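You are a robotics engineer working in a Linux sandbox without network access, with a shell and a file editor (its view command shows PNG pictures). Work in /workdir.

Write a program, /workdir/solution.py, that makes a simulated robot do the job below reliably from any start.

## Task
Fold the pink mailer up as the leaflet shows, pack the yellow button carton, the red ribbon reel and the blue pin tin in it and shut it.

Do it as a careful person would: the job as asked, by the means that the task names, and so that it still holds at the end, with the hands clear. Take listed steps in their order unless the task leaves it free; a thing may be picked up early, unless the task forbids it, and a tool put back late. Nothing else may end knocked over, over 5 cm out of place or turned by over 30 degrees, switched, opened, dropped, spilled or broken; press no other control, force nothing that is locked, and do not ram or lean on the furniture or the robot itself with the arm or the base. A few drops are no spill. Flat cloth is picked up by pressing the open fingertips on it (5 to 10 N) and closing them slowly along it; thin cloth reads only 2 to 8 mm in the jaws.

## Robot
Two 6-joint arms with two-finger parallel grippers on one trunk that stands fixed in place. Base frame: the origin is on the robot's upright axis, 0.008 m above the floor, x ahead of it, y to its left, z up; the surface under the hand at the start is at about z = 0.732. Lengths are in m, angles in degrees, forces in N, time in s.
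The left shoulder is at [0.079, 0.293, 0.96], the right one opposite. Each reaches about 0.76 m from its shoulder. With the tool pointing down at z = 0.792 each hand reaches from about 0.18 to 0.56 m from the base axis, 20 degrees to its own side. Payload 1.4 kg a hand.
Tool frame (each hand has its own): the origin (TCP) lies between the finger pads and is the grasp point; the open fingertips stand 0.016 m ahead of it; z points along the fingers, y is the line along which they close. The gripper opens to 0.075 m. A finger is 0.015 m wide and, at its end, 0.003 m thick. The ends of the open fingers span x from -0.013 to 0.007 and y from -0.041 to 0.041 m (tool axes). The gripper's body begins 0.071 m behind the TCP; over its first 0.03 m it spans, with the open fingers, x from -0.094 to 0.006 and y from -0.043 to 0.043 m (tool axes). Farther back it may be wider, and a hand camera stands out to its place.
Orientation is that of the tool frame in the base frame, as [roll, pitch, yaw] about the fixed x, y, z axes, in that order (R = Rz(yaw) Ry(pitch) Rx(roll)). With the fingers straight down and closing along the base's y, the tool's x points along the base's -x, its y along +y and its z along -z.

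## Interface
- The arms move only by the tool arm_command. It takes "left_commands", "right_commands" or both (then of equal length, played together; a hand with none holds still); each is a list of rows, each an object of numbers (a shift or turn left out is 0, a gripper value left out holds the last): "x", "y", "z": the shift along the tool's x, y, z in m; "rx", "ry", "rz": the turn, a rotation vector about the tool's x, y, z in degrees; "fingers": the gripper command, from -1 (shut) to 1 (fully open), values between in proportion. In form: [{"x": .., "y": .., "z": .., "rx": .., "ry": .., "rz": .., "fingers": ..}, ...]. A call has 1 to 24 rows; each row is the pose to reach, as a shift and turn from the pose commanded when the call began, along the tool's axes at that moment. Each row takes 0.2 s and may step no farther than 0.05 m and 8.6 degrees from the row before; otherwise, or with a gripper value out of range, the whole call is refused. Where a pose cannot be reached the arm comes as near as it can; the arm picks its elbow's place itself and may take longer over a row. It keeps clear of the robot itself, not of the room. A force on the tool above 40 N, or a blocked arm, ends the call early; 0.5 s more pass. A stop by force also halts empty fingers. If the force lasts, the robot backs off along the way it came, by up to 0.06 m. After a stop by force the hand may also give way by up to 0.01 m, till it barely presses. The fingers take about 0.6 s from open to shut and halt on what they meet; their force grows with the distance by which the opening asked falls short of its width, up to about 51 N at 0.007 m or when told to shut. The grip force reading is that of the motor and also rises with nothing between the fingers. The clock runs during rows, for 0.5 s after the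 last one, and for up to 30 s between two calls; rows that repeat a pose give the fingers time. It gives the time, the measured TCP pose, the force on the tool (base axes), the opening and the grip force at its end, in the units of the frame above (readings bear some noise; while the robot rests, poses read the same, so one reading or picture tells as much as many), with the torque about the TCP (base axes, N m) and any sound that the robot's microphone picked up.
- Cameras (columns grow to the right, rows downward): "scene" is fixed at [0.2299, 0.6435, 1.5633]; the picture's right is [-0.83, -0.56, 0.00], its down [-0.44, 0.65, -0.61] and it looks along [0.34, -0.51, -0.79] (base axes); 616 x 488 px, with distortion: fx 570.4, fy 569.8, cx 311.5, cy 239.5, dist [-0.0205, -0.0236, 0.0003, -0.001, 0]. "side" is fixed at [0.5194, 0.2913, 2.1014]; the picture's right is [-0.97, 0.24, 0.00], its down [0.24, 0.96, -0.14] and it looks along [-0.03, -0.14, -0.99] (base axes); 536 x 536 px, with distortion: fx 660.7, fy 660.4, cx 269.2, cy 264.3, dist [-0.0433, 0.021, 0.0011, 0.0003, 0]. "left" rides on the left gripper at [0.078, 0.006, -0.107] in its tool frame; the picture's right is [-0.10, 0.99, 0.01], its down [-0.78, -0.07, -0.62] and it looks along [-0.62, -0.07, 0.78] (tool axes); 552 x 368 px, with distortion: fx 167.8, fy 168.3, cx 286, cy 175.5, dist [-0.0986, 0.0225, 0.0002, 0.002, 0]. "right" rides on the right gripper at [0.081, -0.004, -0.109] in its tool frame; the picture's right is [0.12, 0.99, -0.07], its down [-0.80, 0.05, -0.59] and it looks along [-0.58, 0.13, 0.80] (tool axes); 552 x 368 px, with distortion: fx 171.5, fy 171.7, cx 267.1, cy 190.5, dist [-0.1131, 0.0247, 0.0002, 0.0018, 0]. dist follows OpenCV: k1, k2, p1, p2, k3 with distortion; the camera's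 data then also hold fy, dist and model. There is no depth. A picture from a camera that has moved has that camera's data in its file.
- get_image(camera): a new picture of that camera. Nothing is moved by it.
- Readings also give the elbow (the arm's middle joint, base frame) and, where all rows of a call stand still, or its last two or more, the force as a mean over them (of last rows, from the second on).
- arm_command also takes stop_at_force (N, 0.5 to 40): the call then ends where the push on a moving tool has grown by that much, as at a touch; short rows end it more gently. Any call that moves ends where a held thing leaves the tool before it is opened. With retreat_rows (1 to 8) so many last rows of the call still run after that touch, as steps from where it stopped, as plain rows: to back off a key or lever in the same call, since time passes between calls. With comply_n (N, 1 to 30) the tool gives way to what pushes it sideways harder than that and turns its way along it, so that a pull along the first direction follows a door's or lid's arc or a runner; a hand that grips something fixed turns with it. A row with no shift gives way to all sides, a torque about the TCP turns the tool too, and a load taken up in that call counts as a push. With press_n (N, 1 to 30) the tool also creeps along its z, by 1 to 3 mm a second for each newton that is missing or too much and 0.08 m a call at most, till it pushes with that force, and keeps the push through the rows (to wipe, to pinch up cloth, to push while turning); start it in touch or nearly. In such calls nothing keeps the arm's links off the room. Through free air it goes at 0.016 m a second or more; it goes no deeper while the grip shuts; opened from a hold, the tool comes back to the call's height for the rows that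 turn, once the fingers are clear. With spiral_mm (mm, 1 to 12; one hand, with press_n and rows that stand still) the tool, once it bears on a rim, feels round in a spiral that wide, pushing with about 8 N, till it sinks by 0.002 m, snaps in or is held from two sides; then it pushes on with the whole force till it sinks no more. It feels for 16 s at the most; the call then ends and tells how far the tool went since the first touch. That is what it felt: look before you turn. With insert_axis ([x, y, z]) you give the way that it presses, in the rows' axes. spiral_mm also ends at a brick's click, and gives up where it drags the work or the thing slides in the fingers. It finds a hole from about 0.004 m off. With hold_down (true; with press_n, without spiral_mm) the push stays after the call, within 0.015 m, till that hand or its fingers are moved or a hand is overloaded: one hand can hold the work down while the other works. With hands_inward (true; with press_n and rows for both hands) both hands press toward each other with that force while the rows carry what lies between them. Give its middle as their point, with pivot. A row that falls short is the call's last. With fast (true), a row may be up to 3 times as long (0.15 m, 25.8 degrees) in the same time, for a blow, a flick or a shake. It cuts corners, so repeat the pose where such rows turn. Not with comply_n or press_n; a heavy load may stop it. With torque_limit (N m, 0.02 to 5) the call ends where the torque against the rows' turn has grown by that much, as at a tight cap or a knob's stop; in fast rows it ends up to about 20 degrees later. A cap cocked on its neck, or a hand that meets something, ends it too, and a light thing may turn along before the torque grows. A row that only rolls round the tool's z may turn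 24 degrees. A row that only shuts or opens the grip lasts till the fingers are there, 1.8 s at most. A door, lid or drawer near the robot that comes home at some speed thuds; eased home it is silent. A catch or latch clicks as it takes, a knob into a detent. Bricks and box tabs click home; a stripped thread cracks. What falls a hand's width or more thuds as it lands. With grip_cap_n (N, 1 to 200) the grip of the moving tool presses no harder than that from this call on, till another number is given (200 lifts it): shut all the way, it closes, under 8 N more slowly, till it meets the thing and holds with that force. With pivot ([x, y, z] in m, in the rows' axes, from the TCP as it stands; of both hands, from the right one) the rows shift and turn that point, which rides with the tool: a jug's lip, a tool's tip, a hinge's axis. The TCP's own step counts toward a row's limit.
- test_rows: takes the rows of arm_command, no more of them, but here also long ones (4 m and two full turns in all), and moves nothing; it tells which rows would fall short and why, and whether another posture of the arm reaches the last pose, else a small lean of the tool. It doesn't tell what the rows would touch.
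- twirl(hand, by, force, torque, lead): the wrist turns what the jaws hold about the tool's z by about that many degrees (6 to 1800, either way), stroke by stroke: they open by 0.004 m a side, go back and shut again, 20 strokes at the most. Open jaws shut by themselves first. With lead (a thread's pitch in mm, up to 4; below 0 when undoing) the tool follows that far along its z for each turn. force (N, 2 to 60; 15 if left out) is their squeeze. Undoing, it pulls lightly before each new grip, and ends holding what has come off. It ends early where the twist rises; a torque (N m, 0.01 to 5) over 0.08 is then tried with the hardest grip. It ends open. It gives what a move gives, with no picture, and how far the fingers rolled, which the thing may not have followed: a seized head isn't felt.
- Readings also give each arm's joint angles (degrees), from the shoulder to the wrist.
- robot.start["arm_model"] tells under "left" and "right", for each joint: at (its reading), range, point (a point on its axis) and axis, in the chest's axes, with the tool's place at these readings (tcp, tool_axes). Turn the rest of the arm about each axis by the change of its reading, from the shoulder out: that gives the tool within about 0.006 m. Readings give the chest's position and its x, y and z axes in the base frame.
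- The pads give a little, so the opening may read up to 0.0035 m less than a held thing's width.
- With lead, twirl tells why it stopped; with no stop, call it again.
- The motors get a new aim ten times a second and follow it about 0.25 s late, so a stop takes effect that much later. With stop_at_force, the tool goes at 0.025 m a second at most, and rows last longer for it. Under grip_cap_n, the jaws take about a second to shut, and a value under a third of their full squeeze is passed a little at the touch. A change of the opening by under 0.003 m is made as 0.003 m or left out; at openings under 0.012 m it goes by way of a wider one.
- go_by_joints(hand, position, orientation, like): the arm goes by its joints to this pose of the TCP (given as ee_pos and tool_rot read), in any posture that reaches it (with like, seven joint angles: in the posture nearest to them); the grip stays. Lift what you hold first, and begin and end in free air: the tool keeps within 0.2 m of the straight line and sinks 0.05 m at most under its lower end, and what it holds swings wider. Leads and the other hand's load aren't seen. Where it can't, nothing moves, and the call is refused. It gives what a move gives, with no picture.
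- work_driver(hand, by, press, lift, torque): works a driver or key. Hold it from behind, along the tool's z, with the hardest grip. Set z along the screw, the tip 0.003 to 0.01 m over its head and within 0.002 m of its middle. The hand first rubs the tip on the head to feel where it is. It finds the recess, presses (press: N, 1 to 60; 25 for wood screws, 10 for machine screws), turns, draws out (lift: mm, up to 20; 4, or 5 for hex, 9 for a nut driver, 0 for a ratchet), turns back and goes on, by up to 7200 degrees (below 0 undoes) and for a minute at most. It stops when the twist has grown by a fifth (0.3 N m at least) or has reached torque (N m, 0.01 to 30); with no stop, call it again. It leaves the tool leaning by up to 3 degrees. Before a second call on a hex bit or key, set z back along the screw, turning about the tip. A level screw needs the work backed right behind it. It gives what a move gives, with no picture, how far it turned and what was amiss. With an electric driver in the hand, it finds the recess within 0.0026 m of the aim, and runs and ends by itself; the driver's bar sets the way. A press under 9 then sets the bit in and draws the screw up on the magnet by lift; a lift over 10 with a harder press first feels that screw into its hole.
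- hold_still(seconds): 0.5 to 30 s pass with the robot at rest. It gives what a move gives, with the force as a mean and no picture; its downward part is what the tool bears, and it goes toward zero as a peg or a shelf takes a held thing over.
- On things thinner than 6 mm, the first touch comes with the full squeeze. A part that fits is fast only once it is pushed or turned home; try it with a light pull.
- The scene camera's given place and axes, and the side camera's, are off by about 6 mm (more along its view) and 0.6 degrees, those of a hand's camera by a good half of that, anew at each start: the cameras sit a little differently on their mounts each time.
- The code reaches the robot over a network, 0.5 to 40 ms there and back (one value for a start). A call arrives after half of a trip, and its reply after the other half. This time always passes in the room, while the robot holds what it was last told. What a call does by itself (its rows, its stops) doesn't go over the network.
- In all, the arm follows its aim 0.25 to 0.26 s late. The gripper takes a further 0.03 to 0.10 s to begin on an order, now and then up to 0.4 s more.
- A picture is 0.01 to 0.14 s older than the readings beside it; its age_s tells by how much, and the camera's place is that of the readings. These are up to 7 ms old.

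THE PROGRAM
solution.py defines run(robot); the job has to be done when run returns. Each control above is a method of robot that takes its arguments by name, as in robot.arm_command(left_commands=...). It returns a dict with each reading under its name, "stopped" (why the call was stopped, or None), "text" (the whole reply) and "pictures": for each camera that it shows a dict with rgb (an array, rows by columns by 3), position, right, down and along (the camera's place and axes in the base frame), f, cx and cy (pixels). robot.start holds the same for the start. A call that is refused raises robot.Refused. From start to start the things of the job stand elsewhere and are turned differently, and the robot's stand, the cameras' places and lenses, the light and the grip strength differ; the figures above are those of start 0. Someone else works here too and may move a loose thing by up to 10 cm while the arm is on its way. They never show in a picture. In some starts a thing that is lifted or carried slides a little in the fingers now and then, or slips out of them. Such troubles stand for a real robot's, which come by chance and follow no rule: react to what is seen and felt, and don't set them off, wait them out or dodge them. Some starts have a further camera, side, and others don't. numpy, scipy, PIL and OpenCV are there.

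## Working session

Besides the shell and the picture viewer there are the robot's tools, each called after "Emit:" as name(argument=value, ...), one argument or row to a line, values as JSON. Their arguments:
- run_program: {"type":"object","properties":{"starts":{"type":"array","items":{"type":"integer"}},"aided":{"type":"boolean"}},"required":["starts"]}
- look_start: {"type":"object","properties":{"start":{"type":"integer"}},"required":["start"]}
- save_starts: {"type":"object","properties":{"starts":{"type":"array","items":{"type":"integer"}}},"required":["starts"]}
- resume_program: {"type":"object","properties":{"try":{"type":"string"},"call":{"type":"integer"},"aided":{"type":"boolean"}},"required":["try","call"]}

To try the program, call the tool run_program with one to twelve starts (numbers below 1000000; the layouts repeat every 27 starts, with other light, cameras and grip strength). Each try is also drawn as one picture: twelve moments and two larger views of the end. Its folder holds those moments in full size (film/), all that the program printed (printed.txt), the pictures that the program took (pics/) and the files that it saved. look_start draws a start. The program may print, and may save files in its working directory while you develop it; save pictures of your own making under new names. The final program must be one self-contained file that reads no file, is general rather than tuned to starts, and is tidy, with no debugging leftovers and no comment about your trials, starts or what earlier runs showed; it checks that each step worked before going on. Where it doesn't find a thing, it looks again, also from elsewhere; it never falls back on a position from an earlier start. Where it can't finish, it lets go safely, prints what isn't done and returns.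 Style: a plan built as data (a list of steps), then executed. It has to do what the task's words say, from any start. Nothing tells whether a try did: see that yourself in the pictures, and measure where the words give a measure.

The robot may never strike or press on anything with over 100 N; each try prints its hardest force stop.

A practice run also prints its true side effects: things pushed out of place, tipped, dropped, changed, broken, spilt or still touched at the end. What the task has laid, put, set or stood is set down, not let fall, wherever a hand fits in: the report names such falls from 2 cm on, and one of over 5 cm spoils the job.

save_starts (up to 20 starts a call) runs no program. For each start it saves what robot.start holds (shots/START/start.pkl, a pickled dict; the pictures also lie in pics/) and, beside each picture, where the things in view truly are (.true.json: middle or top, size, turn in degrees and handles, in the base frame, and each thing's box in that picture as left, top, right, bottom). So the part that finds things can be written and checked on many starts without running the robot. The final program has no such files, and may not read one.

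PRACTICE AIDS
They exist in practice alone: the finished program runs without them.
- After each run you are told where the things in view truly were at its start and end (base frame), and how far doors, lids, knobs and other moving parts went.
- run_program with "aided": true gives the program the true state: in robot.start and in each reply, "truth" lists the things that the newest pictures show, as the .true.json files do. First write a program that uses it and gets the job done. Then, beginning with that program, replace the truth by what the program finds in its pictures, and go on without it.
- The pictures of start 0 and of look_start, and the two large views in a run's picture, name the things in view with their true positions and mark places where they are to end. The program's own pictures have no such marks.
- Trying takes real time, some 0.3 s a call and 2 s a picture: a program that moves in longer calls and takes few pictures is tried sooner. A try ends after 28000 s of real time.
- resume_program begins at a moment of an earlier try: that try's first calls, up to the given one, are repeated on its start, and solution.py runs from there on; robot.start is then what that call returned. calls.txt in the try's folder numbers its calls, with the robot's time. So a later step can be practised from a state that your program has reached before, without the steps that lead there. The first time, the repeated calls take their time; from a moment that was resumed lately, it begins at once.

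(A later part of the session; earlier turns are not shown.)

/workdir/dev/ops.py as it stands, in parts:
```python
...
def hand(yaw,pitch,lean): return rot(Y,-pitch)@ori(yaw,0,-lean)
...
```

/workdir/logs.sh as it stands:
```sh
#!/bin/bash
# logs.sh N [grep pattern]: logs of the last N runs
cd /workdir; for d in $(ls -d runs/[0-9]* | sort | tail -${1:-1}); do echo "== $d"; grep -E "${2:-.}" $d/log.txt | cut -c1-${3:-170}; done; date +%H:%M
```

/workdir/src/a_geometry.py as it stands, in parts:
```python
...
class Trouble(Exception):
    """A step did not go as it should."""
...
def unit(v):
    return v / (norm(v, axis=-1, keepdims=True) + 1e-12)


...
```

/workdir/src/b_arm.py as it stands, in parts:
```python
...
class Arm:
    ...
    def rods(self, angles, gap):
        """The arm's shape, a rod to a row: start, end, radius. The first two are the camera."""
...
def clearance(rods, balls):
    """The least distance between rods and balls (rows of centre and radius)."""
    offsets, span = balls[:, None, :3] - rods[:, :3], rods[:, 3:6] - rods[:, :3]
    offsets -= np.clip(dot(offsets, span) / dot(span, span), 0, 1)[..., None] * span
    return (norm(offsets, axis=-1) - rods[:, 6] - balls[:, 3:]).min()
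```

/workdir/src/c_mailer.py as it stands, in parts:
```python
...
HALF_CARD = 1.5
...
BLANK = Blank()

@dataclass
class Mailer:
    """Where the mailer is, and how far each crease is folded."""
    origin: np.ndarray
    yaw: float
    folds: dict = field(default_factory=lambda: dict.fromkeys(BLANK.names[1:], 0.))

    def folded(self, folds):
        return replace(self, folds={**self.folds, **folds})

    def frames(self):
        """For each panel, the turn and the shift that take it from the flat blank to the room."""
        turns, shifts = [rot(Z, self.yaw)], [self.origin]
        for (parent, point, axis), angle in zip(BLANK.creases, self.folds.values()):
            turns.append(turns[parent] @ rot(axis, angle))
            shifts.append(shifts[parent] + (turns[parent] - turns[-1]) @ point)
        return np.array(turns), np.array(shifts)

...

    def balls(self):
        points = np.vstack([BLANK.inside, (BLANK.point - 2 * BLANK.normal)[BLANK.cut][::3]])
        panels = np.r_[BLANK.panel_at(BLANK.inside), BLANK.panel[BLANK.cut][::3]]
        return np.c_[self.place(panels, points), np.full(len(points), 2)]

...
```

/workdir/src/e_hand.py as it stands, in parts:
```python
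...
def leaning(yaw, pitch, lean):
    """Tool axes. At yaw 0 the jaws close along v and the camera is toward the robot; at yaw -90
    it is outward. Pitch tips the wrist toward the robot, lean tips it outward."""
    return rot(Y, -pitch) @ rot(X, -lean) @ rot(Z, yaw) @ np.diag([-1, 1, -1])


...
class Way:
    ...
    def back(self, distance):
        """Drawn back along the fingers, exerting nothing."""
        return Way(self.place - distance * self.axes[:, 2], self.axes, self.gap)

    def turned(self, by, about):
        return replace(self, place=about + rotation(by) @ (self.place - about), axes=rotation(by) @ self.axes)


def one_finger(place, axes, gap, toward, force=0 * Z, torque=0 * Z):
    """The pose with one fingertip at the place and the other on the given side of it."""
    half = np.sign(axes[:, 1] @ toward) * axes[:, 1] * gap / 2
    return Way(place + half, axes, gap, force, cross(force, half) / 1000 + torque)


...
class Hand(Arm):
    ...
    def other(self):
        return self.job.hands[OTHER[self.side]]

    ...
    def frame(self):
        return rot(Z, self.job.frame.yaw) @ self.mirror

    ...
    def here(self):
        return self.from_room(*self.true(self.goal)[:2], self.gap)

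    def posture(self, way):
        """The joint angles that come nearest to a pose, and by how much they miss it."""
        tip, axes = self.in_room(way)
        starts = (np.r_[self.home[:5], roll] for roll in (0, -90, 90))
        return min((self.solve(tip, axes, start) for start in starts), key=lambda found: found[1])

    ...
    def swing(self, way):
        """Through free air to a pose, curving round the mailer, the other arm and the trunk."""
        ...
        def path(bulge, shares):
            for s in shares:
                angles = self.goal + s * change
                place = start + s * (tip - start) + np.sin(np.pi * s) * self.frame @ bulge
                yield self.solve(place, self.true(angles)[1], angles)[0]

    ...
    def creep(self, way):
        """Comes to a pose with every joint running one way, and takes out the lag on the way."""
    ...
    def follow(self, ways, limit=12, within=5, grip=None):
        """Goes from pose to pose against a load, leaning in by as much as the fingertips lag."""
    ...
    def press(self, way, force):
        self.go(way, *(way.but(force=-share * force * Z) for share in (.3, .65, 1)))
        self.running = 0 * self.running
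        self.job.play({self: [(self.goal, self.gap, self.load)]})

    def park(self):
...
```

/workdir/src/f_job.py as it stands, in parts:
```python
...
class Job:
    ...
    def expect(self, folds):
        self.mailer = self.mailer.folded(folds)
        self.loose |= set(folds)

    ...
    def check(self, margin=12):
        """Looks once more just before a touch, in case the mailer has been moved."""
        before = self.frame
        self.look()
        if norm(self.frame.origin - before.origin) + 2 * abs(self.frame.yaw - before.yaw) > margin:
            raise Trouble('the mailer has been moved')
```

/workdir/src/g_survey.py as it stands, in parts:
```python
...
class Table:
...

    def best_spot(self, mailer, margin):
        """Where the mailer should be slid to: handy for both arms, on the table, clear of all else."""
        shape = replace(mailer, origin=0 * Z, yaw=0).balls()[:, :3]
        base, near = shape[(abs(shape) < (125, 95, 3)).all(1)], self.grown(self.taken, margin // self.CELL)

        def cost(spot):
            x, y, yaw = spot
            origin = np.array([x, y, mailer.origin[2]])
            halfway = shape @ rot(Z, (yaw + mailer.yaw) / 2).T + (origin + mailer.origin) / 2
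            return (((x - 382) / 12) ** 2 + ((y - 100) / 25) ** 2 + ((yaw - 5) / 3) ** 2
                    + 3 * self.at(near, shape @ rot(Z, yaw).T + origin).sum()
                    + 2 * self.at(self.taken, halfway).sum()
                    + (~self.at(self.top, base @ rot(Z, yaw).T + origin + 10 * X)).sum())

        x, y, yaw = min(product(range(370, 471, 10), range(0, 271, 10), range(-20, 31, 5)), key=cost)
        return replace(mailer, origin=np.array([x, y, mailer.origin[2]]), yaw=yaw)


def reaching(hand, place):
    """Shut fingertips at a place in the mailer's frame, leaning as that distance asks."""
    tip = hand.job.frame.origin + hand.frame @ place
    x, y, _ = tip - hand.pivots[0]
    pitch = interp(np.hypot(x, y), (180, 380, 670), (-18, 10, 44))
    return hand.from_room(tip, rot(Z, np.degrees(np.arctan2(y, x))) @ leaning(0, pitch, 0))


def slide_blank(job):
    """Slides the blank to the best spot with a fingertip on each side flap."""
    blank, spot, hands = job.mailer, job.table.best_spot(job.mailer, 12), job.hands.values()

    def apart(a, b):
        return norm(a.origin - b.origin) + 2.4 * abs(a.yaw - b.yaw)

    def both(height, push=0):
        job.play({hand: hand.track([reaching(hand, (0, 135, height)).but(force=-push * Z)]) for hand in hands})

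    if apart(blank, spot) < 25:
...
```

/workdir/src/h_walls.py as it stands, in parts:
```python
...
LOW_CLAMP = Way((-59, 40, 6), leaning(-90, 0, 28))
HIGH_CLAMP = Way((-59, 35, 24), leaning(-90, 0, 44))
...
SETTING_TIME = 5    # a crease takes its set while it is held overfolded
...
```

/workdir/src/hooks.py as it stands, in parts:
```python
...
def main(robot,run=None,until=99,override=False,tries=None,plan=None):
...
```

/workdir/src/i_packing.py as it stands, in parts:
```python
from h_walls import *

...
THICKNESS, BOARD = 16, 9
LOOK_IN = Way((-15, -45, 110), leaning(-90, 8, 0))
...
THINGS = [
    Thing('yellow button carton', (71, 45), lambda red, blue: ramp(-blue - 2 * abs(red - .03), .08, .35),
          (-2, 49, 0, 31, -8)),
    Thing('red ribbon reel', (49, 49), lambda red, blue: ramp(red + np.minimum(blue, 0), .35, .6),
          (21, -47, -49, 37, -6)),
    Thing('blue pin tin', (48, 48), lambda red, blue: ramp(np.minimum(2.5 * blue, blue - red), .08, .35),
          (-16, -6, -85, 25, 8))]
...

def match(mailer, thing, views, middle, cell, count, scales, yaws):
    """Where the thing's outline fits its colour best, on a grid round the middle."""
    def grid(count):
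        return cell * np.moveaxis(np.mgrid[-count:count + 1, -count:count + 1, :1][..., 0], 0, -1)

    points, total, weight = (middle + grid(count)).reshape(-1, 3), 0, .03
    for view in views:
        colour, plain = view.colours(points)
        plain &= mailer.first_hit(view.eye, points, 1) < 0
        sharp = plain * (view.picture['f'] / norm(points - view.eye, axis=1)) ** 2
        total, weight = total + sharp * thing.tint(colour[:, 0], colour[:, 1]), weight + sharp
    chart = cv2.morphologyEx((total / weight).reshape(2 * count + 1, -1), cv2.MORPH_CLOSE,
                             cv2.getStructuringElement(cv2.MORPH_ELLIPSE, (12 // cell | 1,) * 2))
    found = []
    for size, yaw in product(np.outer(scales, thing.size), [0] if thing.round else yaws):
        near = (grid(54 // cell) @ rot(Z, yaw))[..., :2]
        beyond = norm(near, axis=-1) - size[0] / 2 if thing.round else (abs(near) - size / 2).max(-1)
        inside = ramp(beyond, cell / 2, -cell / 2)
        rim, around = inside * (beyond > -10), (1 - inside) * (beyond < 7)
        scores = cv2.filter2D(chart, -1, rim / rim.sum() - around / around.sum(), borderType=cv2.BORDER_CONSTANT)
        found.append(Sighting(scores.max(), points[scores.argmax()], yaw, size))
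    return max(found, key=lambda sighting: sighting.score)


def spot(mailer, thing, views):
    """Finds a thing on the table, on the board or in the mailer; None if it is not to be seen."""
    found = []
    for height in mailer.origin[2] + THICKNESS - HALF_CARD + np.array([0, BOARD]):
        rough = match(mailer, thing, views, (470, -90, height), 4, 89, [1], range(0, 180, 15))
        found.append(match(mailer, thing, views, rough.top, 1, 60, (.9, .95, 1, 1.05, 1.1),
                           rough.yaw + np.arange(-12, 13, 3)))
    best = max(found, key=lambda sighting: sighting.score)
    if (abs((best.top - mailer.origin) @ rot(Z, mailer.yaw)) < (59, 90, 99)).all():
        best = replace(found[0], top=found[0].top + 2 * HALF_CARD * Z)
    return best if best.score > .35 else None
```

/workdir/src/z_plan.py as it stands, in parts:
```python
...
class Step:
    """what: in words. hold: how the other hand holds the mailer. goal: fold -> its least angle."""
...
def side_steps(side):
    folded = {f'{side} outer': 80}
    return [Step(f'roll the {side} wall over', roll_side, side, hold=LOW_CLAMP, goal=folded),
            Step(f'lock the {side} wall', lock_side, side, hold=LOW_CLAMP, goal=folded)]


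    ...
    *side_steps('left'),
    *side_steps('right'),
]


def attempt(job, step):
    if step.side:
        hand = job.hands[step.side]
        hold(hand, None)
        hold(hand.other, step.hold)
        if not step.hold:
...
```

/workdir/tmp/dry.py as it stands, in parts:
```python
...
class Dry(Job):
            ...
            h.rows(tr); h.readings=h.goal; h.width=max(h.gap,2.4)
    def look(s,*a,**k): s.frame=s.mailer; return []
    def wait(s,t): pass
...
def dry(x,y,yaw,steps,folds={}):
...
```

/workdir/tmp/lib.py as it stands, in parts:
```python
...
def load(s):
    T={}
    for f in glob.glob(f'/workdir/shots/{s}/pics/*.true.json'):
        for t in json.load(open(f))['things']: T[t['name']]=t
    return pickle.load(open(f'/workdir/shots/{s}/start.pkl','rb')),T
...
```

```bash
cd /workdir && python3 - <<'EOF'
p='src/i_packing.py'; s=open(p).read()
s=s.replace("(71, 45)","(75, 49)").replace("(49, 49)","(46, 46)").replace("(48, 48)","(46, 46)")
a=s.index('@dataclass\nclass Sighting'); b=s.index('def match(')
s=s[:a]+'''@dataclass
class Sighting:
    """How well a thing's outline fits, and where in the room its top is."""
    thing: Thing
    score: float
    top: np.ndarray
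    yaw: float

    def balls(self):
        ring = np.array([rot(Z, angle) @ X for angle in range(0, 360, 15)])
        if not self.thing.round:
            ring /= 1.2 * abs(ring).max(1)[:, None]
        ring = ring * (*np.divide(self.thing.size, 2) - 4, 0) @ rot(Z, self.yaw).T
        return np.c_[self.top - 7 * Z + np.r_[ring, ring[::3] / 2], np.full(32, 8)]


'''+s[b:]
s=s.replace("Sighting(scores.max(), points[scores.argmax()], yaw, size)","Sighting(thing, scores.max(), points[scores.argmax()], yaw)")
s=s[:s.index('def spot(')]+'''def spot(job, thing, views):
    """Finds a thing on the table, on the board or in the mailer; None if it is not to be seen."""
    found = []
    for height in job.mailer.origin[2] + THICKNESS + np.array([0, BOARD - HALF_CARD]):
        rough = match(job.mailer, thing, views, (470, -70, height), 4, 89, [1], range(0, 180, 15))
        found.append(match(job.mailer, thing, views, rough.top, 1, 60, (.9, .97, 1.04, 1.11),
                           rough.yaw + np.arange(-12, 13, 3)))
    low, high = found
    on_board = job.table.at(job.table.taken, high.top) or high.score > low.score + .03
    best = high if on_board and not job.mailer.holds(low.top) else low
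    return best if best.score > .33 else None


def take_stock(job):
    views = job.look()
    return {thing: seen for thing in THINGS if (seen := spot(job, thing, views))}


def seek(hand, thing):
    """Looks for the things, from elsewhere too till this one is seen."""
    for lookout in None, PARK.but((60, 90, 0), gap=75), LOOK_IN, PARK.but((-20, 160, 20)):
        if lookout:
            hand.swing(lookout)
        if thing in (stock := take_stock(hand.job)):
            return stock
    raise Trouble(f'the {thing.name} is not in sight')


def gripping(bottom, heading, pitch, lean, gap):
    """Jaws on both sides of a thing, with the fingers' lowest corner just above what it lies on."""
    axes = rot(Z, heading) @ leaning(0, pitch, lean)
    corner = max(-7 * axes[2, 0], 13 * axes[2, 0]) + 15 * abs(axes[2, 1])
    return Way(bottom + 3 * axes[:, 2] * (1, 1, 0) + (2 + corner) * Z, axes, gap)


def plan_grasp(hand, stock, thing):
    """The best grip that the arm can reach without touching anything else, and its pitch."""
    job, seen = hand.job, stock[thing]
    bottom = (seen.top - THICKNESS * Z - job.frame.origin) @ hand.frame
    balls = np.vstack([TRUNK + (0, 0, 0, 15), job.mailer.balls()]
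                      + [other.balls() for other in stock.values() if other is not seen])
    along = (hand.sign * (seen.yaw - job.frame.yaw)) % 180
    headings, leans = (range(-120, 61, 15), [0]) if thing.round else ((along, along - 180), (0, -8, 8))

    def cost(option):
        heading, pitch, lean = option
        angles, miss = hand.posture(gripping(bottom, *option, 72))
        room = clearance(hand.rods(angles, 72), balls)
        if miss > 1 or room < 0:
            return np.inf
        return (abs(pitch - thing.berth[3] + 5) + 2 * abs(lean) + 4 * max(0, 8 - room)
                + abs(angles[5]) / 10 + 40 * miss)

    options = list(product(headings, range(-10, 47, 8), leans))
    costs = list(map(cost, options))
    best = options[np.argmin(costs)]
    return (gripping(bottom, *best, 72), best[1]) if min(costs) < np.inf else (None, None)


def nudge(hand, seen, berth):
    """Drags and turns a thing that cannot be gripped where it lies, with the fingertips on its top."""
    top = (seen.top - hand.job.frame.origin) @ hand.frame
    if hand.job.mailer.holds(seen.top):
        start, by = Way(top, rot(Z, -90) @ leaning(0, 25, .2 * top[0]), 16), 0
        shift = (berth - top) * (1, 1, 0)
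    else:
        x, y, _ = outward = seen.top - hand.pivots[0]
        askew = (np.degrees(np.arctan2(y, x)) - seen.yaw + 90) % 180 - 90
        by = 0 if seen.thing.round else hand.sign * np.clip(askew, -36, 36)
        start = reaching(hand, top).but(gap=30).turned(-by / 2 * Z, top)
        shift = -unit(outward * (1, 1, 0)) @ hand.frame * (25 if seen.thing.round else 8)
    end = start.turned(by * Z, top).but(shift)
    hand.swing(start.but(70 * Z))
    hand.press(start, 5)
    hand.go(end.but(force=-5 * Z), speed=25, spin=20)
    hand.go(end, end.but(90 * Z))


def pack(hand, thing):
    """Takes a thing from wherever it lies and sets it down on its berth in the mailer."""
    job, (u, v, heading, pitch, lean) = hand.job, thing.berth
    berth = np.array([u, v, 0])

    def settled():
        return norm(((stock[thing].top - job.frame.origin) @ hand.frame - berth)[:2]) < 11

    stock = seek(hand, thing)
    for _ in range(4):
        if settled():
            return None
        grasp, tilt = plan_grasp(hand, stock, thing)
        if not grasp:
            nudge(hand, stock[thing], berth)
            return f'the {thing.name} had to be moved first'
        if norm(hand.here().place - grasp.place - 85 * Z) < 20:
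            break
        hand.swing(grasp.but(85 * Z))
        stock = seek(hand, thing)
    hand.go(grasp.but(85 * Z), grasp.but(24 * Z), speed=90, spin=50)
    hand.creep(grasp)
    hand.go(grasp.but(gap=0), grasp.but(gap=0), keep=True, grip=9)
    width = hand.width
    if not 33 < width < 62:
        raise Trouble(f'the {thing.name} is not between the fingers')
    down = gripping(berth, heading, np.clip(tilt, pitch - 4, pitch + 4), lean, 0)
    for way in grasp.but(95 * Z, gap=0), down.but(95 * Z), down.but(26 * Z):
        if way.place[2] < 60:
            job.look()
        hand.go(way.but((95 - way.place[2]).clip(0) * Z), way, speed=90, spin=45)
        if hand.width < width - 12:
            raise Trouble(f'the {thing.name} has slipped out of the fingers')
    hand.creep(down)
    free = down.but(gap=width + 9)
    hand.go(free, free, keep=True)
    hand.go(free.but(30 * Z), free.but(100 * Z, gap=20), speed=80, grip=45)
    hand.swing(LOOK_IN)
    stock = seek(hand, thing)
    return None if settled() else f'the {thing.name} is not where it belongs'


def shift_box(hand):
    """Moves the box by its front wall to where both hands can get at its lid."""
    job, clamp = hand.job, hand.other
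    job.mailer = job.frame = job.table.best_spot(job.mailer, (385, 20, 0), 54)
    clamp.go(LOW_CLAMP.but(Z), speed=40, spin=15)
    job.look()
'''
open(p,'w').write(s)

p='src/g_survey.py'; s=open(p).read()
s=s.replace("def best_spot(self, mailer, margin):","def best_spot(self, mailer, wish, margin):")
s=s.replace('"""Where the mailer should be slid to: handy for both arms, on the table, clear of all else."""','"""Where the mailer can go, on the table and clear of all else, nearest to a wished x, y, yaw."""')
s=s.replace("return (((x - 382) / 12) ** 2 + ((y - 100) / 25) ** 2 + ((yaw - 5) / 3) ** 2","return (norm(np.subtract(spot, wish) / (12, 25, 3)) ** 2")
s=s.replace("job.table.best_spot(job.mailer, 12)","job.table.best_spot(job.mailer, (382, 100, 5), 12)")
open(p,'w').write(s)
p='src/c_mailer.py'; s=open(p).read()
s=s.replace('''    def balls(self):''','''    def holds(self, point):
        return (abs((point - self.origin) @ rot(Z, self.yaw)) < (59, 90, 63)).all()

    def balls(self):''')
open(p,'w').write(s)
p='src/z_plan.py'; s=open(p).read()
s=s.replace("from h_walls import *","from j_lid import *")
s=s.replace('''    *side_steps('right'),
''','''    *side_steps('right'),
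    Step('move the box between the arms', shift_box, 'right', hold=LOW_CLAMP),
    *(Step(f'pack the {thing.name}', pack, 'right', (thing,), tries=8) for thing in THINGS),
    *(Step(f'fold the {side} lid wing in', fold_wing, side, hold=HIGH_CLAMP, goal={f'{side} wing': 76})
      for side in reversed(HANDS)),
    Step('bend the tuck flap', bend_tuck, 'left', hold=HIGH_CLAMP, goal={'tuck': 45}),
    Step('fold the tuck flap in', fold_tuck, 'right', goal={'tuck': 85}),
    Step('shut the lid', shut_lid, 'right', goal={'lid': 86}),
''')
open(p,'w').write(s)
EOF
cat > src/j_lid.py <<'EOF'
from i_packing import *


# ---------------------------------------------------------------- the lid

HINGE = np.array([59, 5, 63.2])
POST = Way((-14, 30, 150), leaning(-90, 15, 34))
STOP = Way((-66, 8, 30), rot(Z, 15) @ leaning(-90, 12, 58))


def along(angle):
    """The direction of a panel that has come so far from upright toward the front."""
    return rot(Y, -angle) @ Z


def fold_wing(hand):
    """Sweeps a wing of the upright lid inward, well past square."""
    def at(angle, push=0):
        swung = rot(Z, angle)
        place = (interp(angle, (0, 12, 40, 90, 150), (61, 51, 51, 60, 67)), 82, 112) + swung @ (3.5, 36, 0)
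        axes = leaning(interp(angle, (0, 120), (55, 70)), interp(angle, (0, 70, 150), (-15, 10, 35)), 52)
        return Way(place, axes, 0, -push * swung @ X)

    hand.swing(at(0).but((20, 45, 20)))
    hand.go(at(0).but(20 * X), speed=90)
    hand.follow([at(0)] + [at(angle, 2.8) for angle in (12, 26, 40, 55, 70, 85, 100)])
    hand.follow([at(angle, 2.5) for angle in (115, 130, 142, 154)], within=4)
    hand.job.wait(SETTING_TIME)
    hand.go(*(at(angle) for angle in (135, 115, 95, 80)), at(80).but((0, 60, 10)), speed=70)
    hand.park()
    hand.job.expect({f'{hand.side} wing': 88})
    hand.job.look({f'{hand.side} wing': range(0, 111, 6)})


def bend_tuck(hand):
    """Takes the tuck flap by its faces and rolls it toward the front."""
    def at(lid, tuck, gap=0, twist=0):
        place = HINGE + 51 * Y + 114.6 * along(lid - 1) + 23 * along(lid + tuck - 1)
        return Way(place, leaning(-90, lid + tuck, 56), gap, torque=-twist * Y)

    now = hand.job.mailer.folds['lid'], hand.job.mailer.folds['tuck']
    hand.swing(at(*now, 40).back(75))
    hand.go(at(*now, 40), speed=80)
    hand.go(at(*now, 12), at(*now), grip=35)
    if not 1 < hand.width < 8:
        raise Trouble('the tuck flap is not between the fingers')
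    hand.go(*(at(*stage, twist=.2) for stage in np.linspace(now, (-26, 106), 6)[1:]), spin=45)
    hand.job.wait(2 * SETTING_TIME)
    hand.go(at(-14, 86), at(-3, 68), at(-3, 68, 24), at(-3, 68, 24).back(75), speed=80, spin=50)
    hand.park()
    hand.job.expect({'lid': -4, 'tuck': 59})
    hand.job.look({'lid': range(-16, 9, 4), 'tuck': range(0, 91, 10)})


def straddle(lid, tuck, on_tuck=0, on_lid=0, gap=None):
    """One finger outside the tuck flap, the other on the lid's back."""
    pitch, inward = max(-8, lid - 32), along(lid + 90)
    reach = 114.6 * along(lid) + 40 * along(lid + tuck) - HALF_CARD * along(lid + tuck + 90)
    gap = gap or (reach @ inward + HALF_CARD) / (along(pitch + 90) @ inward)
    return one_finger(HINGE + reach, leaning(-90, pitch, 45), gap, X, on_tuck * along(lid + tuck + 90) + on_lid * inward)


def fold_tuck(hand):
    """Bends the tuck flap on against the other hand's fingers, then pinches it flat to the lid."""
    job, post = hand.job, hand.other
    lid, tuck = job.mailer.folds['lid'], job.mailer.folds['tuck']
    over, flat = straddle(lid, tuck, gap=65), Way(HINGE + 75 * along(5) + 4 * along(95), leaning(-90, 2, 45))
    post.swing(POST.but((-40, 90, 20)))
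    hand.swing(over.but((0, 90, 35)))
    job.check()
    post.go(POST.but(-30 * X), POST, speed=90)
    hand.go(over.but(30 * Z), over.but(8 * Z), speed=80)
    stages = (4, tuck + 4, 1), (7, 75, 2.5), (6, 86, 3.5), (6, 96, 4)
    hand.follow([straddle(*stage, gap=65) for stage in stages], grip=25)
    post.go(POST.but(-30 * X), POST.but((-30, 130, 0)), speed=120)
    for tuck, push in (110, 0), (125, 1), (140, 2), (155, 3):
        hand.go(straddle(6, tuck, 3, push))
    hand.go(flat.but(gap=13), flat)
    job.wait(SETTING_TIME)
    hand.go(flat.but(-8 * X, gap=50), flat.but((-15, 0, 20), gap=70), flat.but((-15, 0, 70), gap=70))
    post.park()
    hand.park()
    job.expect({'lid': 0, 'tuck': 102})
    job.look({'lid': range(-8, 13, 4), 'tuck': range(50, 121, 10)})


def shut_lid(hand):
    """Brings the lid down with the tuck flap held in, and presses it home."""
    def on_lid(lid, pitch, gap, push, radius=84):
        place = HINGE + radius * along(lid) - HALF_CARD * along(lid + 90)
        return one_finger(place, leaning(-90, pitch, 45), gap, -X, push * along(lid + 90))

    job, stop = hand.job, hand.other
    lid = job.mailer.folds['lid']
    over = straddle(lid, 90, gap=66).but(30 * along(lid / 2))
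    stop.swing(STOP.but((-20, 130, 70)))
    hand.swing(over.but((0, 90, 30)))
    job.check()
    stop.go(STOP.but((-15, 50, 10)), STOP, speed=90)
    job.frame = replace(job.frame, origin=job.frame.origin - 6 * hand.frame @ X)
    hand.go(over.but(20 * Z), over, straddle(lid, 98, gap=56), speed=80, grip=25)
    hand.follow([straddle(angle, interp(angle, (10, 40, 60, 70), (104, 114, 114, 112)), 1, 2.5)
                 for angle in range(10, 71, 10) if angle > lid])
    hand.go(on_lid(73, 22, 50, 3), on_lid(75, 8, 58, 3), on_lid(78, 5, 72, 3), keep=True)
    for stage in (84, 3, 72, 4, 90), (91, 3, 72, 6, 95), (91, 3, 72, 12, 95):
        hand.go(on_lid(*stage))
    job.wait(2 * SETTING_TIME)
    hand.go(*(on_lid(angle, 3, 72, 0, 95) for angle in (90, 80, 60, 40)), on_lid(40, 3, 72, 0, 95).but((0, 90, 40)))
    stop.go(STOP.but((-15, 50, 10)), STOP.but((-20, 130, 70)), speed=90)
    stop.park()
    hand.park()
    job.wait(SETTING_TIME)
    job.expect({'lid': 90, 'tuck': 95})
    job.look({'lid': range(0, 93, 3)})
EOF
python3 - <<'EOF'
s=open('/workdir/tmp/dry.py').read()
s=s.replace("def look(s,*a,**k): s.frame=s.mailer; return []","def look(s,*a,**k): s.frame=s.mailer; return []")
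open('/workdir/tmp/dry.py','w').write(s)
EOF
cat > tmp/it2.py <<'EOF'
import sys,pickle,time; sys.path[:0]=['/workdir/src','/workdir/tmp']
from dry import *
import i_packing
D=pickle.load(open('/workdir/tmp/items.pkl','rb'))
def one(i):
    s,m,V,T=D[i]; out=[]; t=time.time(); j=Dry(R); h=j.hands['right']
    stock={th:Sighting(th,1,T[th.name][0]+8*Z,T[th.name][1]) for th in THINGS}
    j.mailer=j.frame=Mailer(np.array([385,max(20,max(v.top[1] for v in stock.values())+190),740.]),0).folded({k:90 for k in BLANK.names[1:] if k not in('lid','tuck','left wing','right wing')})
    for th in THINGS:
        g,p=plan_grasp(h,stock,th); d=stock[th].top-h.pivots[0]
        out.append('r%.0f '%norm(d[:2])+('NONE' if not g else 'p%d j6 %.0f'%(p,h.posture(g)[0][5]))); del stock[th]
    return f'{s:2} '+' | '.join(out)+' %.0fs'%(time.time()-t)
from multiprocessing import Pool
print('\n'.join(Pool(2).map(one,range(27))))
EOF
OMP_NUM_THREADS=1 python3 tmp/it2.py; OMP_NUM_THREADS=1 python3 tmp/dry.py 19 24 "product((385,440),(20,100,170),(0,))"
```

```text
 0 r496 p22 j6 -22 | r347 p30 j6 2 | r405 p22 j6 -5 1s
 1 r382 p22 j6 36 | r472 p30 j6 -5 | r520 p22 j6 4 1s
 2 r558 p6 j6 -109 | r382 p30 j6 -1 | r477 p22 j6 1 1s
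 3 r381 p22 j6 80 | r291 p30 j6 -75 | r319 p22 j6 12 1s
 4 r464 p22 j6 -62 | r395 p30 j6 -3 | r299 p22 j6 -5 1s
 5 r269 NONE | r426 p30 j6 7 | r331 p22 j6 11 1s
 6 r645 NONE | r490 p30 j6 1 | r552 p22 j6 -4 1s
 7 r402 p22 j6 56 | r257 p30 j6 88 | r321 p22 j6 -4 1s
 8 r479 p30 j6 -25 | r345 p30 j6 -17 | r387 p22 j6 4 1s
 9 r392 p30 j6 52 | r521 p30 j6 2 | r440 p22 j6 3 1s
10 r495 p22 j6 -107 | r307 p30 j6 -5 | r384 p22 j6 -5 1s
11 r443 p22 j6 12 | r257 p30 j6 -42 | r344 p22 j6 2 1s
12 r481 p22 j6 -25 | r326 p30 j6 -5 | r405 p22 j6 1 1s
13 r486 p30 j6 -98 | r322 p30 j6 -11 | r374 p22 j6 -2 1s
14 r475 p22 j6 -31 | r332 p30 j6 -8 | r424 p22 j6 31 1s
15 r504 p22 j6 92 | r367 p30 j6 -6 | r401 p22 j6 -1 1s
16 r464 p22 j6 -99 | r295 p30 j6 -21 | r361 p22 j6 5 1s
17 r355 p22 j6 -76 | r509 p30 j6 -6 | r424 p22 j6 -1 1s
18 r505 p22 j6 -43 | r658 p46 j6 4 | r586 p30 j6 6 1s
19 r594 p30 j6 8 | r409 p30 j6 3 | r481 p22 j6 -0 1s
20 r382 p22 j6 93 | r277 p30 j6 -39 | r337 p22 j6 1 1s
21 r505 p30 j6 -1 | r411 p30 j6 -4 | r367 p22 j6 2 1s
22 r439 p22 j6 -11 | r290 p30 j6 -14 | r352 p22 j6 -6 1s
23 r578 p30 j6 -45 | r377 p30 j6 -0 | r471 p22 j6 -6 1s
24 r377 p22 j6 31 | r439 p30 j6 5 | r510 p22 j6 -2 1s
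25 r579 p38 j6 64 | r418 p30 j6 1 | r502 p22 j6 -6 1s
26 r372 p22 j6 30 | r536 p30 j6 5 | r456 p22 j6 7 1s
{19: 'fold_wing', 20: 'fold_wing', 21: 'bend_tuck', 22: 'fold_tuck', 23: 'shut_lid'}
(385, 20, 0) 23:lZ+4
(385, 100, 0) 20:lJ4-6 23:lZ+4
(385, 170, 0) 20:lJ4-14 21:lJ4-10,lJ6-8 22:rJ-7,lJ6-3 23:lJ6-8,lZ+4,rJ-4
(440, 20, 0) 20:lJ4-5 22:rJ-4 23:lZ+4
(440, 100, 0) 20:lJ4-12 21:lJ4-5 22:rJ-9 23:lZ+4,rJ-5
(440, 170, 0) 20:lJ4-18 21:lJ4-11,lJ6-4 22:rJ-16 23:rJ-12,lZ+4
```

```bash
cd /workdir && python3 - <<'EOF'
p='src/i_packing.py'; s=open(p).read()
s=s.replace("shift = -unit(outward * (1, 1, 0)) @ hand.frame * (25 if seen.thing.round else 8)","shift = unit(outward * (1, 1, 0)) @ hand.frame * np.clip(420 - np.hypot(x, y), -12, 12)")
open(p,'w').write(s)
EOF
cat > solution.py <<'EOF'
import sys; sys.path[:0]=['/workdir/src']
import hooks
def run(robot): hooks.main(robot,override=True,tries=2)
EOF
```

```text
(no output)
```

Emit:
run_program(
  starts=[3,0],
  aided=true,
)

```text
start 3: the program ran to its end; ended at 267 s after 257 calls; force stops 0; side effects: mailer was pushed out of place; picture: runs/094_start3/film.png
truly, at the start (base frame, m): pink mailer middle [0.313, 0.127, 0.736], turned -67.0 degrees; yellow button carton middle [0.428, -0.195, 0.751], turned 120.0 degrees; pink mailer inside top [0.316, 0.129, 0.737], turned -67.0 degrees; red ribbon reel middle [0.293, -0.126, 0.751], turned -140.0 degrees; blue pin tin middle [0.347, -0.159, 0.751], turned 20.0 degrees; notions board middle [0.359, -0.154, 0.739], turned -115.0 degrees; pink mailer front wall middle [0.229, 0.092, 0.736], turned to 0.0 degrees (shut 90.0, open 0.0); pink mailer back wall middle [0.396, 0.162, 0.736], turned to -0.0 degrees (shut 90.0, open 0.0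); pink mailer left outer wall middle [0.265, 0.243, 0.736], turned to -0.0 degrees (shut 90.0, open 0.0); pink mailer left front ear middle [0.186, 0.2, 0.736], turned to -0.0 degrees (shut 90.0, open 0.0); pink mailer left back ear middle [0.35, 0.269, 0.736], turned to 0.0 degrees (shut 90.0, open 0.0); pink mailer left wall top middle [0.251, 0.275, 0.736], turned to 0.0 degrees (shut 90.0, open 0.0); pink mailer right outer wall middle [0.361, 0.012, 0.736], turned to -0.0 degrees (shut 90.0, open 0.0); pink mailer right inner wall middle [0.387, -0.052, 0.736], turned to 0.0 degrees (shut 90.0, open 0.0); pink mailer right front ear middle [0.275, -0.014, 0.736], turned to -0.0 degrees (shut 90.0, open 0.0); pink mailer right wall top middle [0.374, -0.02, 0.736], turned to 0.0 degrees (shut 90.0, open 0.0)
truly, at the end (base frame, m): pink mailer middle [0.381, 0.125, 0.758], turned -67.0 degrees; yellow button carton middle [0.428, -0.195, 0.751], turned 120.0 degrees; pink mailer inside top [0.385, 0.127, 0.758], turned -67.0 degrees; red ribbon reel middle [0.293, -0.126, 0.751], turned -140.0 degrees; blue pin tin middle [0.347, -0.159, 0.751], turned 20.0 degrees; pink mailer right front ear middle [0.383, 0.0, 0.809], turned to -1.4 degrees (shut 90.0, open 0.0); pink mailer left inner wall middle [0.304, 0.304, 0.758], turned to -0.0 degrees (shut 90.0, open 0.0); pink mailer right inner wall middle [0.458, -0.053, 0.76], turned to 1.2 degrees (shut 90.0, open 0.0); pink mailer right wall top middle [0.444, -0.021, 0.758], turned to 1.1 degrees (shut 90.0, open 0.0); pink mailer left wall top middle [0.318, 0.272, 0.758], turned to 0.2 degrees (shut 90.0, open 0.0); pink mailer right outer wall middle [0.431, 0.011, 0.758], turned to 0.3 degrees (shut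 90.0, open 0.0); pink mailer left front ear middle [0.291, 0.213, 0.809], turned to -1.3 degrees (shut 90.0, open 0.0); pink mailer left outer wall middle [0.332, 0.24, 0.758], turned to 0.1 degrees (shut 90.0, open 0.0); notions board middle [0.359, -0.154, 0.739], turned -115.0 degrees; pink mailer left back ear middle [0.413, 0.266, 0.737], turned to 1.2 degrees (shut 90.0, open 0.0); pink mailer front wall middle [0.338, 0.107, 0.81], turned to 83.3 degrees (shut 90.0, open 0.0)
truly, parts that move: pink mailer front wall turns from 90 (shut) to 0 (open) degrees: 0 at the start, 0 to 140.3 on the way, 83.3 at the end; pink mailer back wall turns from 90 (shut) to 0 (open) degrees: -0 at the start, -0.3 to 63.3 on the way, 22 at the end; pink mailer left outer wall turns from 90 (shut) to 0 (open) degrees: -0 at the start, -0 to 0.8 on the way, 0.1 at the end; pink mailer left front ear turns from 90 (shut) to 0 (open) degrees: -0 at the start, -11.4 to -0 on the way, -1.3 at the end; pink mailer left back ear turns from 90 (shut) to 0 (open) degrees: 0 at the start, 0 to 1.4 on the way, 1.2 at the end; pink mailer left wall top turns from 90 (shut) to 0 (open) degrees: 0 at the start, 0 to 0.3 on the way, 0.2 at the end; pink mailer right outer wall turns from 90 (shut) to 0 (open) degrees: -0 at the start, -0 to 2.5 on the way, 0.3 at the end; pink mailer right inner wall turns from 90 (shut) to 0 (open) degrees: 0 at the start, 0 to 1.4 on the way, 1.2 at the end
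slide the blank within reach: the blank did not slide all the way
lift the front wall off the table: the front crease stands at 5 degrees
lift the back wall off the table: the back crease stands at -1 degrees
lift the back wall off the table: the left hand is caught on something

start 0: the program ran to its end; ended at 289 s after 266 calls; force stops 0; side effects: notions mailer front is still touched; picture: runs/094_start0/film.png
truly, at the start (base frame, m): pink mailer middle [0.378, 0.192, 0.734], turned -102.0 degrees; yellow button carton middle [0.511, -0.102, 0.75], turned 46.0 degrees; pink mailer inside top [0.382, 0.191, 0.735], turned -102.0 degrees; red ribbon reel middle [0.351, -0.118, 0.749], turned 149.0 degrees; blue pin tin middle [0.424, -0.13, 0.749], turned 121.0 degrees; pink mailer front wall middle [0.29, 0.21, 0.734], turned to 0.0 degrees (shut 90.0, open 0.0); pink mailer right outer wall middle [0.352, 0.069, 0.734], turned to -0.0 degrees (shut 90.0, open 0.0); pink mailer back wall middle [0.467, 0.173, 0.734], turned to -0.0 degrees (shut 90.0, open 0.0); pink mailer right front ear middle [0.267, 0.096, 0.734], turned to -0.0 degrees (shut 90.0, open 0.0); pink mailer right wall top middle [0.345, 0.035, 0.734], turned to 0.0 degrees (shut 90.0, open 0.0); pink mailer right back ear middle [0.441, 0.06, 0.734], turned to 0.0 degrees (shut 90.0, open 0.0); pink mailer left outer wall middle [0.404, 0.314, 0.734], turned to -0.0 degrees (shut 90.0, open 0.0); pink mailer right inner wall middle [0.338, 0.002, 0.734], turned to 0.0 degrees (shut 90.0, open 0.0); pink mailer left front ear middle [0.315, 0.324, 0.734], turned to -0.0 degrees (shut 90.0, open 0.0); notions board middle [0.429, -0.112, 0.737], turned -83.0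 degrees; pink mailer left back ear middle [0.489, 0.287, 0.734], turned to 0.0 degrees (shut 90.0, open 0.0)
truly, at the end (base frame, m): pink mailer middle [0.392, 0.17, 0.734], turned -91.0 degrees; yellow button carton middle [0.511, -0.102, 0.75], turned 46.0 degrees; pink mailer inside top [0.396, 0.17, 0.735], turned -91.0 degrees; red ribbon reel middle [0.351, -0.118, 0.749], turned 149.0 degrees; blue pin tin middle [0.424, -0.13, 0.749], turned 121.0 degrees; pink mailer front wall middle [0.333, 0.171, 0.765], turned to 90.5 degrees (shut 90.0, open 0.0); pink mailer right front ear middle [0.331, 0.055, 0.764], turned to -1.0 degrees (shut 90.0, open 0.0); pink mailer right outer wall middle [0.39, 0.045, 0.734], turned to 0.2 degrees (shut 90.0, open 0.0); pink mailer right wall top middle [0.389, 0.01, 0.734], turned to 1.1 degrees (shut 90.0, open 0.0); pink mailer left inner wall middle [0.394, 0.364, 0.735], turned to 0.1 degrees (shut 90.0, open 0.0); pink mailer left wall top middle [0.394, 0.33, 0.734], turned to 0.9 degrees (shut 90.0, open 0.0); pink mailer left front ear middle [0.334, 0.287, 0.764], turned to -1.2 degrees (shut 90.0, open 0.0); pink mailer right inner wall middle [0.389, -0.024, 0.735], turned to 1.2 degrees (shut 90.0, open 0.0); pink mailer back wall middle [0.482, 0.169, 0.734], turned to 0.0 degrees (shut 90.0, open 0.0); pink mailer right back ear middle [0.479, 0.053, 0.734], turned to 1.1 degrees (shut 90.0, open 0.0); pink mailer left outer wall middle [0.393, 0.295, 0.734], turned to 0.2 degrees (shut 90.0, open 0.0)
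truly, parts that move: pink mailer front wall turns from 90 (shut) to 0 (open) degrees: 0 at the start, 0 to 137.1 on the way, 90.5 at the end; pink mailer right outer wall turns from 90 (shut) to 0 (open) degrees: -0 at the start, -0 to 2.5 on the way, 0.2 at the end; pink mailer back wall turns from 90 (shut) to 0 (open) degrees: -0 at the start, -0.4 to 3.8 on the way, 0 at the end; pink mailer right front ear turns from 90 (shut) to 0 (open) degrees: -0 at the start, -4.9 to -0 on the way, -1 at the end; pink mailer right wall top turns from 90 (shut) to 0 (open) degrees: 0 at the start, 0 to 4.6 on the way, 1.1 at the end; pink mailer right back ear turns from 90 (shut) to 0 (open) degrees: 0 at the start, 0 to 1.8 on the way, 1.1 at the end; pink mailer left outer wall turns from 90 (shut) to 0 (open) degrees: -0 at the start, -0 to 0.4 on the way, 0.2 at the end; pink mailer right inner wall turns from 90 (shut) to 0 (open) degrees: 0 at the start, 0 to 1.6 on the way, 1.2 at the end
find the mailer: what the left camera saw does not agree
lift the back wall off the table: the back crease stands at -0 degrees
lift the back wall off the table: the back crease stands at -1 degrees
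```

```bash
cd /workdir && ./logs.sh 2 'FAIL|GAVE|CRASH|end|\[(2|4|1[1-9]|2.)\]|EXTRA' 170; head -34 runs/094_start0/cal.txt | paste - - | cut -c1-70
```

```text
== runs/094_start0
#38 40s [0] calibrate  FAIL Trouble('what the left camera saw does not agree')['calibrate:61'] 381,193,-12
#159 167s [2] lift_front left ok 395,186,2 front=20
#246 257s [4] lift_back left FAIL the back crease stands at -0 degrees 396,179,0 front=91
#266 289s [4] lift_back left FAIL the back crease stands at -1 degrees 396,172,-1
#266 289s GAVE UP
#266 289s end real 446 cpu 19
== runs/094_start3
#99 104s [1] slide_blank  FAIL the blank did not slide all the way 358,144,17
#131 128s [2] lift_front left FAIL the front crease stands at 5 degrees 365,142,14 front=5
#148 143s [2] lift_front left ok 363,142,14 front=22
#234 232s [4] lift_back left FAIL the back crease stands at -1 degrees 365,146,14 front=90
#249 254s EXTRA {'the right forearm leant on something, up to 9 N': ''}
#250 255s EXTRA {'the right forearm leant on something, up to 9 N': ''}
#251 256s EXTRA {'the right forearm leant on something, up to 10 N': ''}
#252 256s EXTRA {'the right forearm leant on something, up to 12 N': ''}
#253 257s EXTRA {'the right forearm leant on something, up to 17 N': ''}
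#253 257s [4] lift_back left FAIL Trouble('the left hand is caught on something')['lift_back:100', 'follow:173'] 365,146,14 front=118 back=57 lid=15
#254 260s EXTRA {'the right forearm leant on something, up to 17 N': ''}
#257 267s GAVE UP
#257 267s end real 437 cpu 16
16:57
fit q0.88 -0.1,-0.1,-0.1 -1,-3,-9	fit q0.57 1.0,-2.5,-1.3 1,-4,4
fit q0.50 1.2,-1.6,-0.6 1,-4,9	fit q0.84 1.9,-1.7,-0.4 1,-0,9
  cal 0.03	fit q0.80 -0.0,-0.2,-0.3 3,5,-3
  cal 0.38	fit q0.83 0.1,0.0,-0.1 1,1,-1
  cal 0.35	fit q0.82 -0.1,0.1,-0.1 -1,1,-1
  cal 0.31	fit q0.84 0.3,0.3,-0.2 1,2,-4
  cal 0.38	fit q0.37 0.6,-0.2,0.1 -1,-3,1
fit q0.27 0.0,-0.3,-0.3 3,2,2	fit q0.36 -0.1,-0.1,0.1 0,-1,1
fit q0.79 0.3,0.1,0.1 0,-4,3	  cal 0.48
fit q0.84 0.3,0.1,-0.4 -1,0,2	  cal 0.48
fit q0.81 -0.5,0.1,0.2 -0,2,-1	  cal 0.51
fit q0.81 -0.4,0.2,-0.3 3,3,1	  cal 0.54
fit q0.25 -0.6,-0.4,0.4 -2,-1,-5	fit q0.84 -0.1,-0.2,0.1 -1,-0,-1
  cal 0.50	fit q0.90 -0.0,-0.1,-0.2 -1,-3,-8
fit q0.43 -0.2,-0.5,-0.1 -1,1,-2	fit q0.70 -0.1,0.1,-0.1 0,1,-0
  cal 0.03	fit q0.66 0.2,0.1,0.3 1,-0,2
  cal 0.26	fit q0.79 -0.1,-0.4,-0.0 2,5,-3
```

```bash
cd /workdir && ls runs/094_start3 runs/088_start7; grep -rl "out of place" runs --include=*.txt --include=*.json | head; grep -E "lift_back" runs/094_start0/moves.txt | sed -n '1,6p' | cut -c1-130;  grep -E "lift_back" runs/094_start3/moves.txt | sed -n '1,5p;16,40p' | cut -c1-130; grep -E "slide_blank|both" runs/094_start3/moves.txt | cut -c1-150
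```

```text
runs/088_start7:
calls.txt
film
film.png
log.txt
pics
printed.txt
s001_in_scene.png
s002_in_left.png
solution.py
states.pkl

runs/094_start3:
cal.txt
calls.txt
film
film.png
log.txt
looks.pkl
moves.txt
pics
printed.txt
solution.py
states.pkl
#226 lift_back:96 l 248,102,65 e1,-3,-1 f1,1,-0 g1 c0,0,0,0 
#227 lift_back:97 r -58,42,16 e1,0,-0 f1,-0,-0 g2 c0,-3,11,0 
#228 lift_back:98 l 261,59,8 e4,1,2 f1,-0,-0 g1 c1,-5,11,-1 
#229 lift_back:99 r -57,43,5 e0,3,-1 f-2,0,-11 g2 c-1,-5,0,-1 front=111
#230 lift_back:100 l 262,59,57 e7,1,13 f2,-0,-3 g1 c-1,-5,0,-2 
#231 lift_back:100 l 247,59,38 e-8,1,-7 f1,-1,0 g1 c-1,-5,0,-2 
#215 lift_back:96 l 248,106,66 e0,1,1 f0,-0,-1 g0 c0,-0,0,0 
#216 lift_back:97 r -60,45,15 e-1,3,-1 f0,-0,-0 g2 c-2,-4,12,0 
#217 lift_back:98 l 263,56,21 e7,-2,15 f1,-0,-4 g0 c-2,-4,12,0 
#218 lift_back:99 r -57,36,4 e0,-4,-1 f-2,0,-11 g2 c0,5,0,0 front=111
#219 lift_back:100 l 253,56,48 e-2,-2,3 f0,0,-0 g0 c0,5,0,0 
#235 lift_back:96 l 247,106,60 e-1,1,-1 f-0,-0,0 g0 c-1,1,0,-0 
#236 lift_back:97 r -59,42,19 e0,-0,2 f1,0,-2 g2 c-1,-1,17,-0 Rtop=3
#237 lift_back:98 l 263,66,10 e6,8,8 f1,-2,-3 g0 c0,-4,17,-1 
#238 lift_back:99 r -58,44,5 e-1,4,-1 f-2,-1,-11 g2 c0,-7,0,-2 back=3 front=112
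#239 lift_back:100 l 252,63,37 e-3,5,-8 f-0,-1,2 g0 c0,-7,5,-2 front=116 lid=3
#240 lift_back:100 l 241,64,79 e1,6,-0 f-1,-1,1 g0 c-1,-7,12,-2 front=124
#241 lift_back:100 l 227,62,115 e8,4,6 f-1,-2,-0 g0 c-3,-7,19,-2 front=131
#242 lift_back:100 l 205,62,143 e13,4,8 f-2,-3,-1 g0 c-5,-7,23,-2 back=8 front=135 lid=6
#243 lift_back:100 l 202,61,141 e9,3,6 f-3,-4,-1 g0 c-8,-8,21,-2 
#244 lift_back:100 l 174,60,164 e12,2,9 f-4,-4,-3 g0 c-12,-8,21,-2 back=16 lid=14
#245 lift_back:100 l 159,60,150 e-4,2,-4 f-4,-5,-1 g0 c-8,-9,4,-2 back=43 front=118
#246 lift_back:100 l 117,58,162 e-13,-0,-7 f-3,-5,-0 g0 c-9,-10,1,-2 back=63 front=115
#247 lift_back:100 l 118,56,164 e-12,-2,-5 f-2,-4,-0 g0 c-9,-10,2,-2 lid=10
#248 lift_back:100 l 122,55,169 e-9,-3,1 f-1,-3,-1 g0 c-9,-10,5,-2 back=60 front=119
#249 lift_back:100 l 115,60,172 e19,2,-4 f-5,-3,1 g0 c-11,-8,6,-1 
#250 lift_back:100 l 114,60,172 e18,2,-3 f-7,-2,2 g0 c-11,-8,6,-1 
#251 lift_back:100 l 111,62,174 e15,4,-2 f-8,-3,3 g0 c-13,-8,6,-0 
#252 lift_back:100 l 109,62,174 e13,4,-1 f-9,-3,3 g0 c-14,-7,7,-0 
#253 lift_back:100 l 90,69,178 e28,11,2 f-12,-7,0 g0 c-22,-4,8,4 back=57 lid=15
#85 slide_blank:140 l -2,135,35 e-2,-0,-0 f0,0,0 g0 c-0,0,0,-0 
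#86 slide_blank:140 r 0,133,37 e0,-2,2 f0,0,-1 g0 c-0,0,0,-0 
#91 both:135 l 1,133,3 e1,-2,3 f-0,1,-3 g0 r -2,135,2 e-2,0,2 f1,0,-1 g0 c0,0,0,0 
#92 both:135 l 2,132,2 e2,-3,2 f-0,1,-9 g0 r -2,136,1 e-2,1,1 f0,0,-8 g0 c0,0,0,0 
#93 slide_blank:153 l -12,137,1 e-12,2,1 f4,0,-7 g0 r 10,133,2 e10,-2,2 f2,1,-6 g0 c-13,6,0,8 
#94 both:135 l -5,136,1 e-5,1,1 f1,-1,-1 g0 r 10,132,3 e10,-3,3 f-1,0,0 g0 c-11,6,0,7 
#95 both:135 l 2,135,41 e2,0,1 f-0,-1,-1 g0 r 3,136,43 e3,1,3 f-0,-0,-1 g0 c-11,6,0,7 
#100 slide_blank:140 l -3,136,34 e-3,1,-1 f0,-1,1 g0 c0,0,0,-0 
#101 slide_blank:140 r -1,138,35 e-1,3,-0 f0,-0,-0 g0 c0,0,0,-0 
#106 both:135 l 0,135,2 e0,0,2 f-0,-1,-1 g0 r -1,138,3 e-1,3,3 f0,-0,-2 g0 c0,0,0,-0 
#107 both:135 l 1,135,1 e1,0,1 f-0,-0,-8 g0 r -2,137,2 e-2,2,2 f0,0,-8 g0 c0,0,0,-0 
#108 slide_blank:153 l -10,137,1 e-10,2,1 f4,0,-7 g0 r -4,139,1 e-4,4,1 f-1,2,-8 g0 c-6,2,0,4 
#109 both:135 l -7,136,1 e-7,1,1 f1,1,-1 g0 r -1,138,3 e-1,3,3 f0,-0,-1 g0 c-5,2,0,3 
#110 both:135 l 1,134,41 e1,-1,1 f-0,0,-1 g0 r 4,135,43 e4,0,3 f-0,-0,-1 g0 c-5,2,0,3 
```

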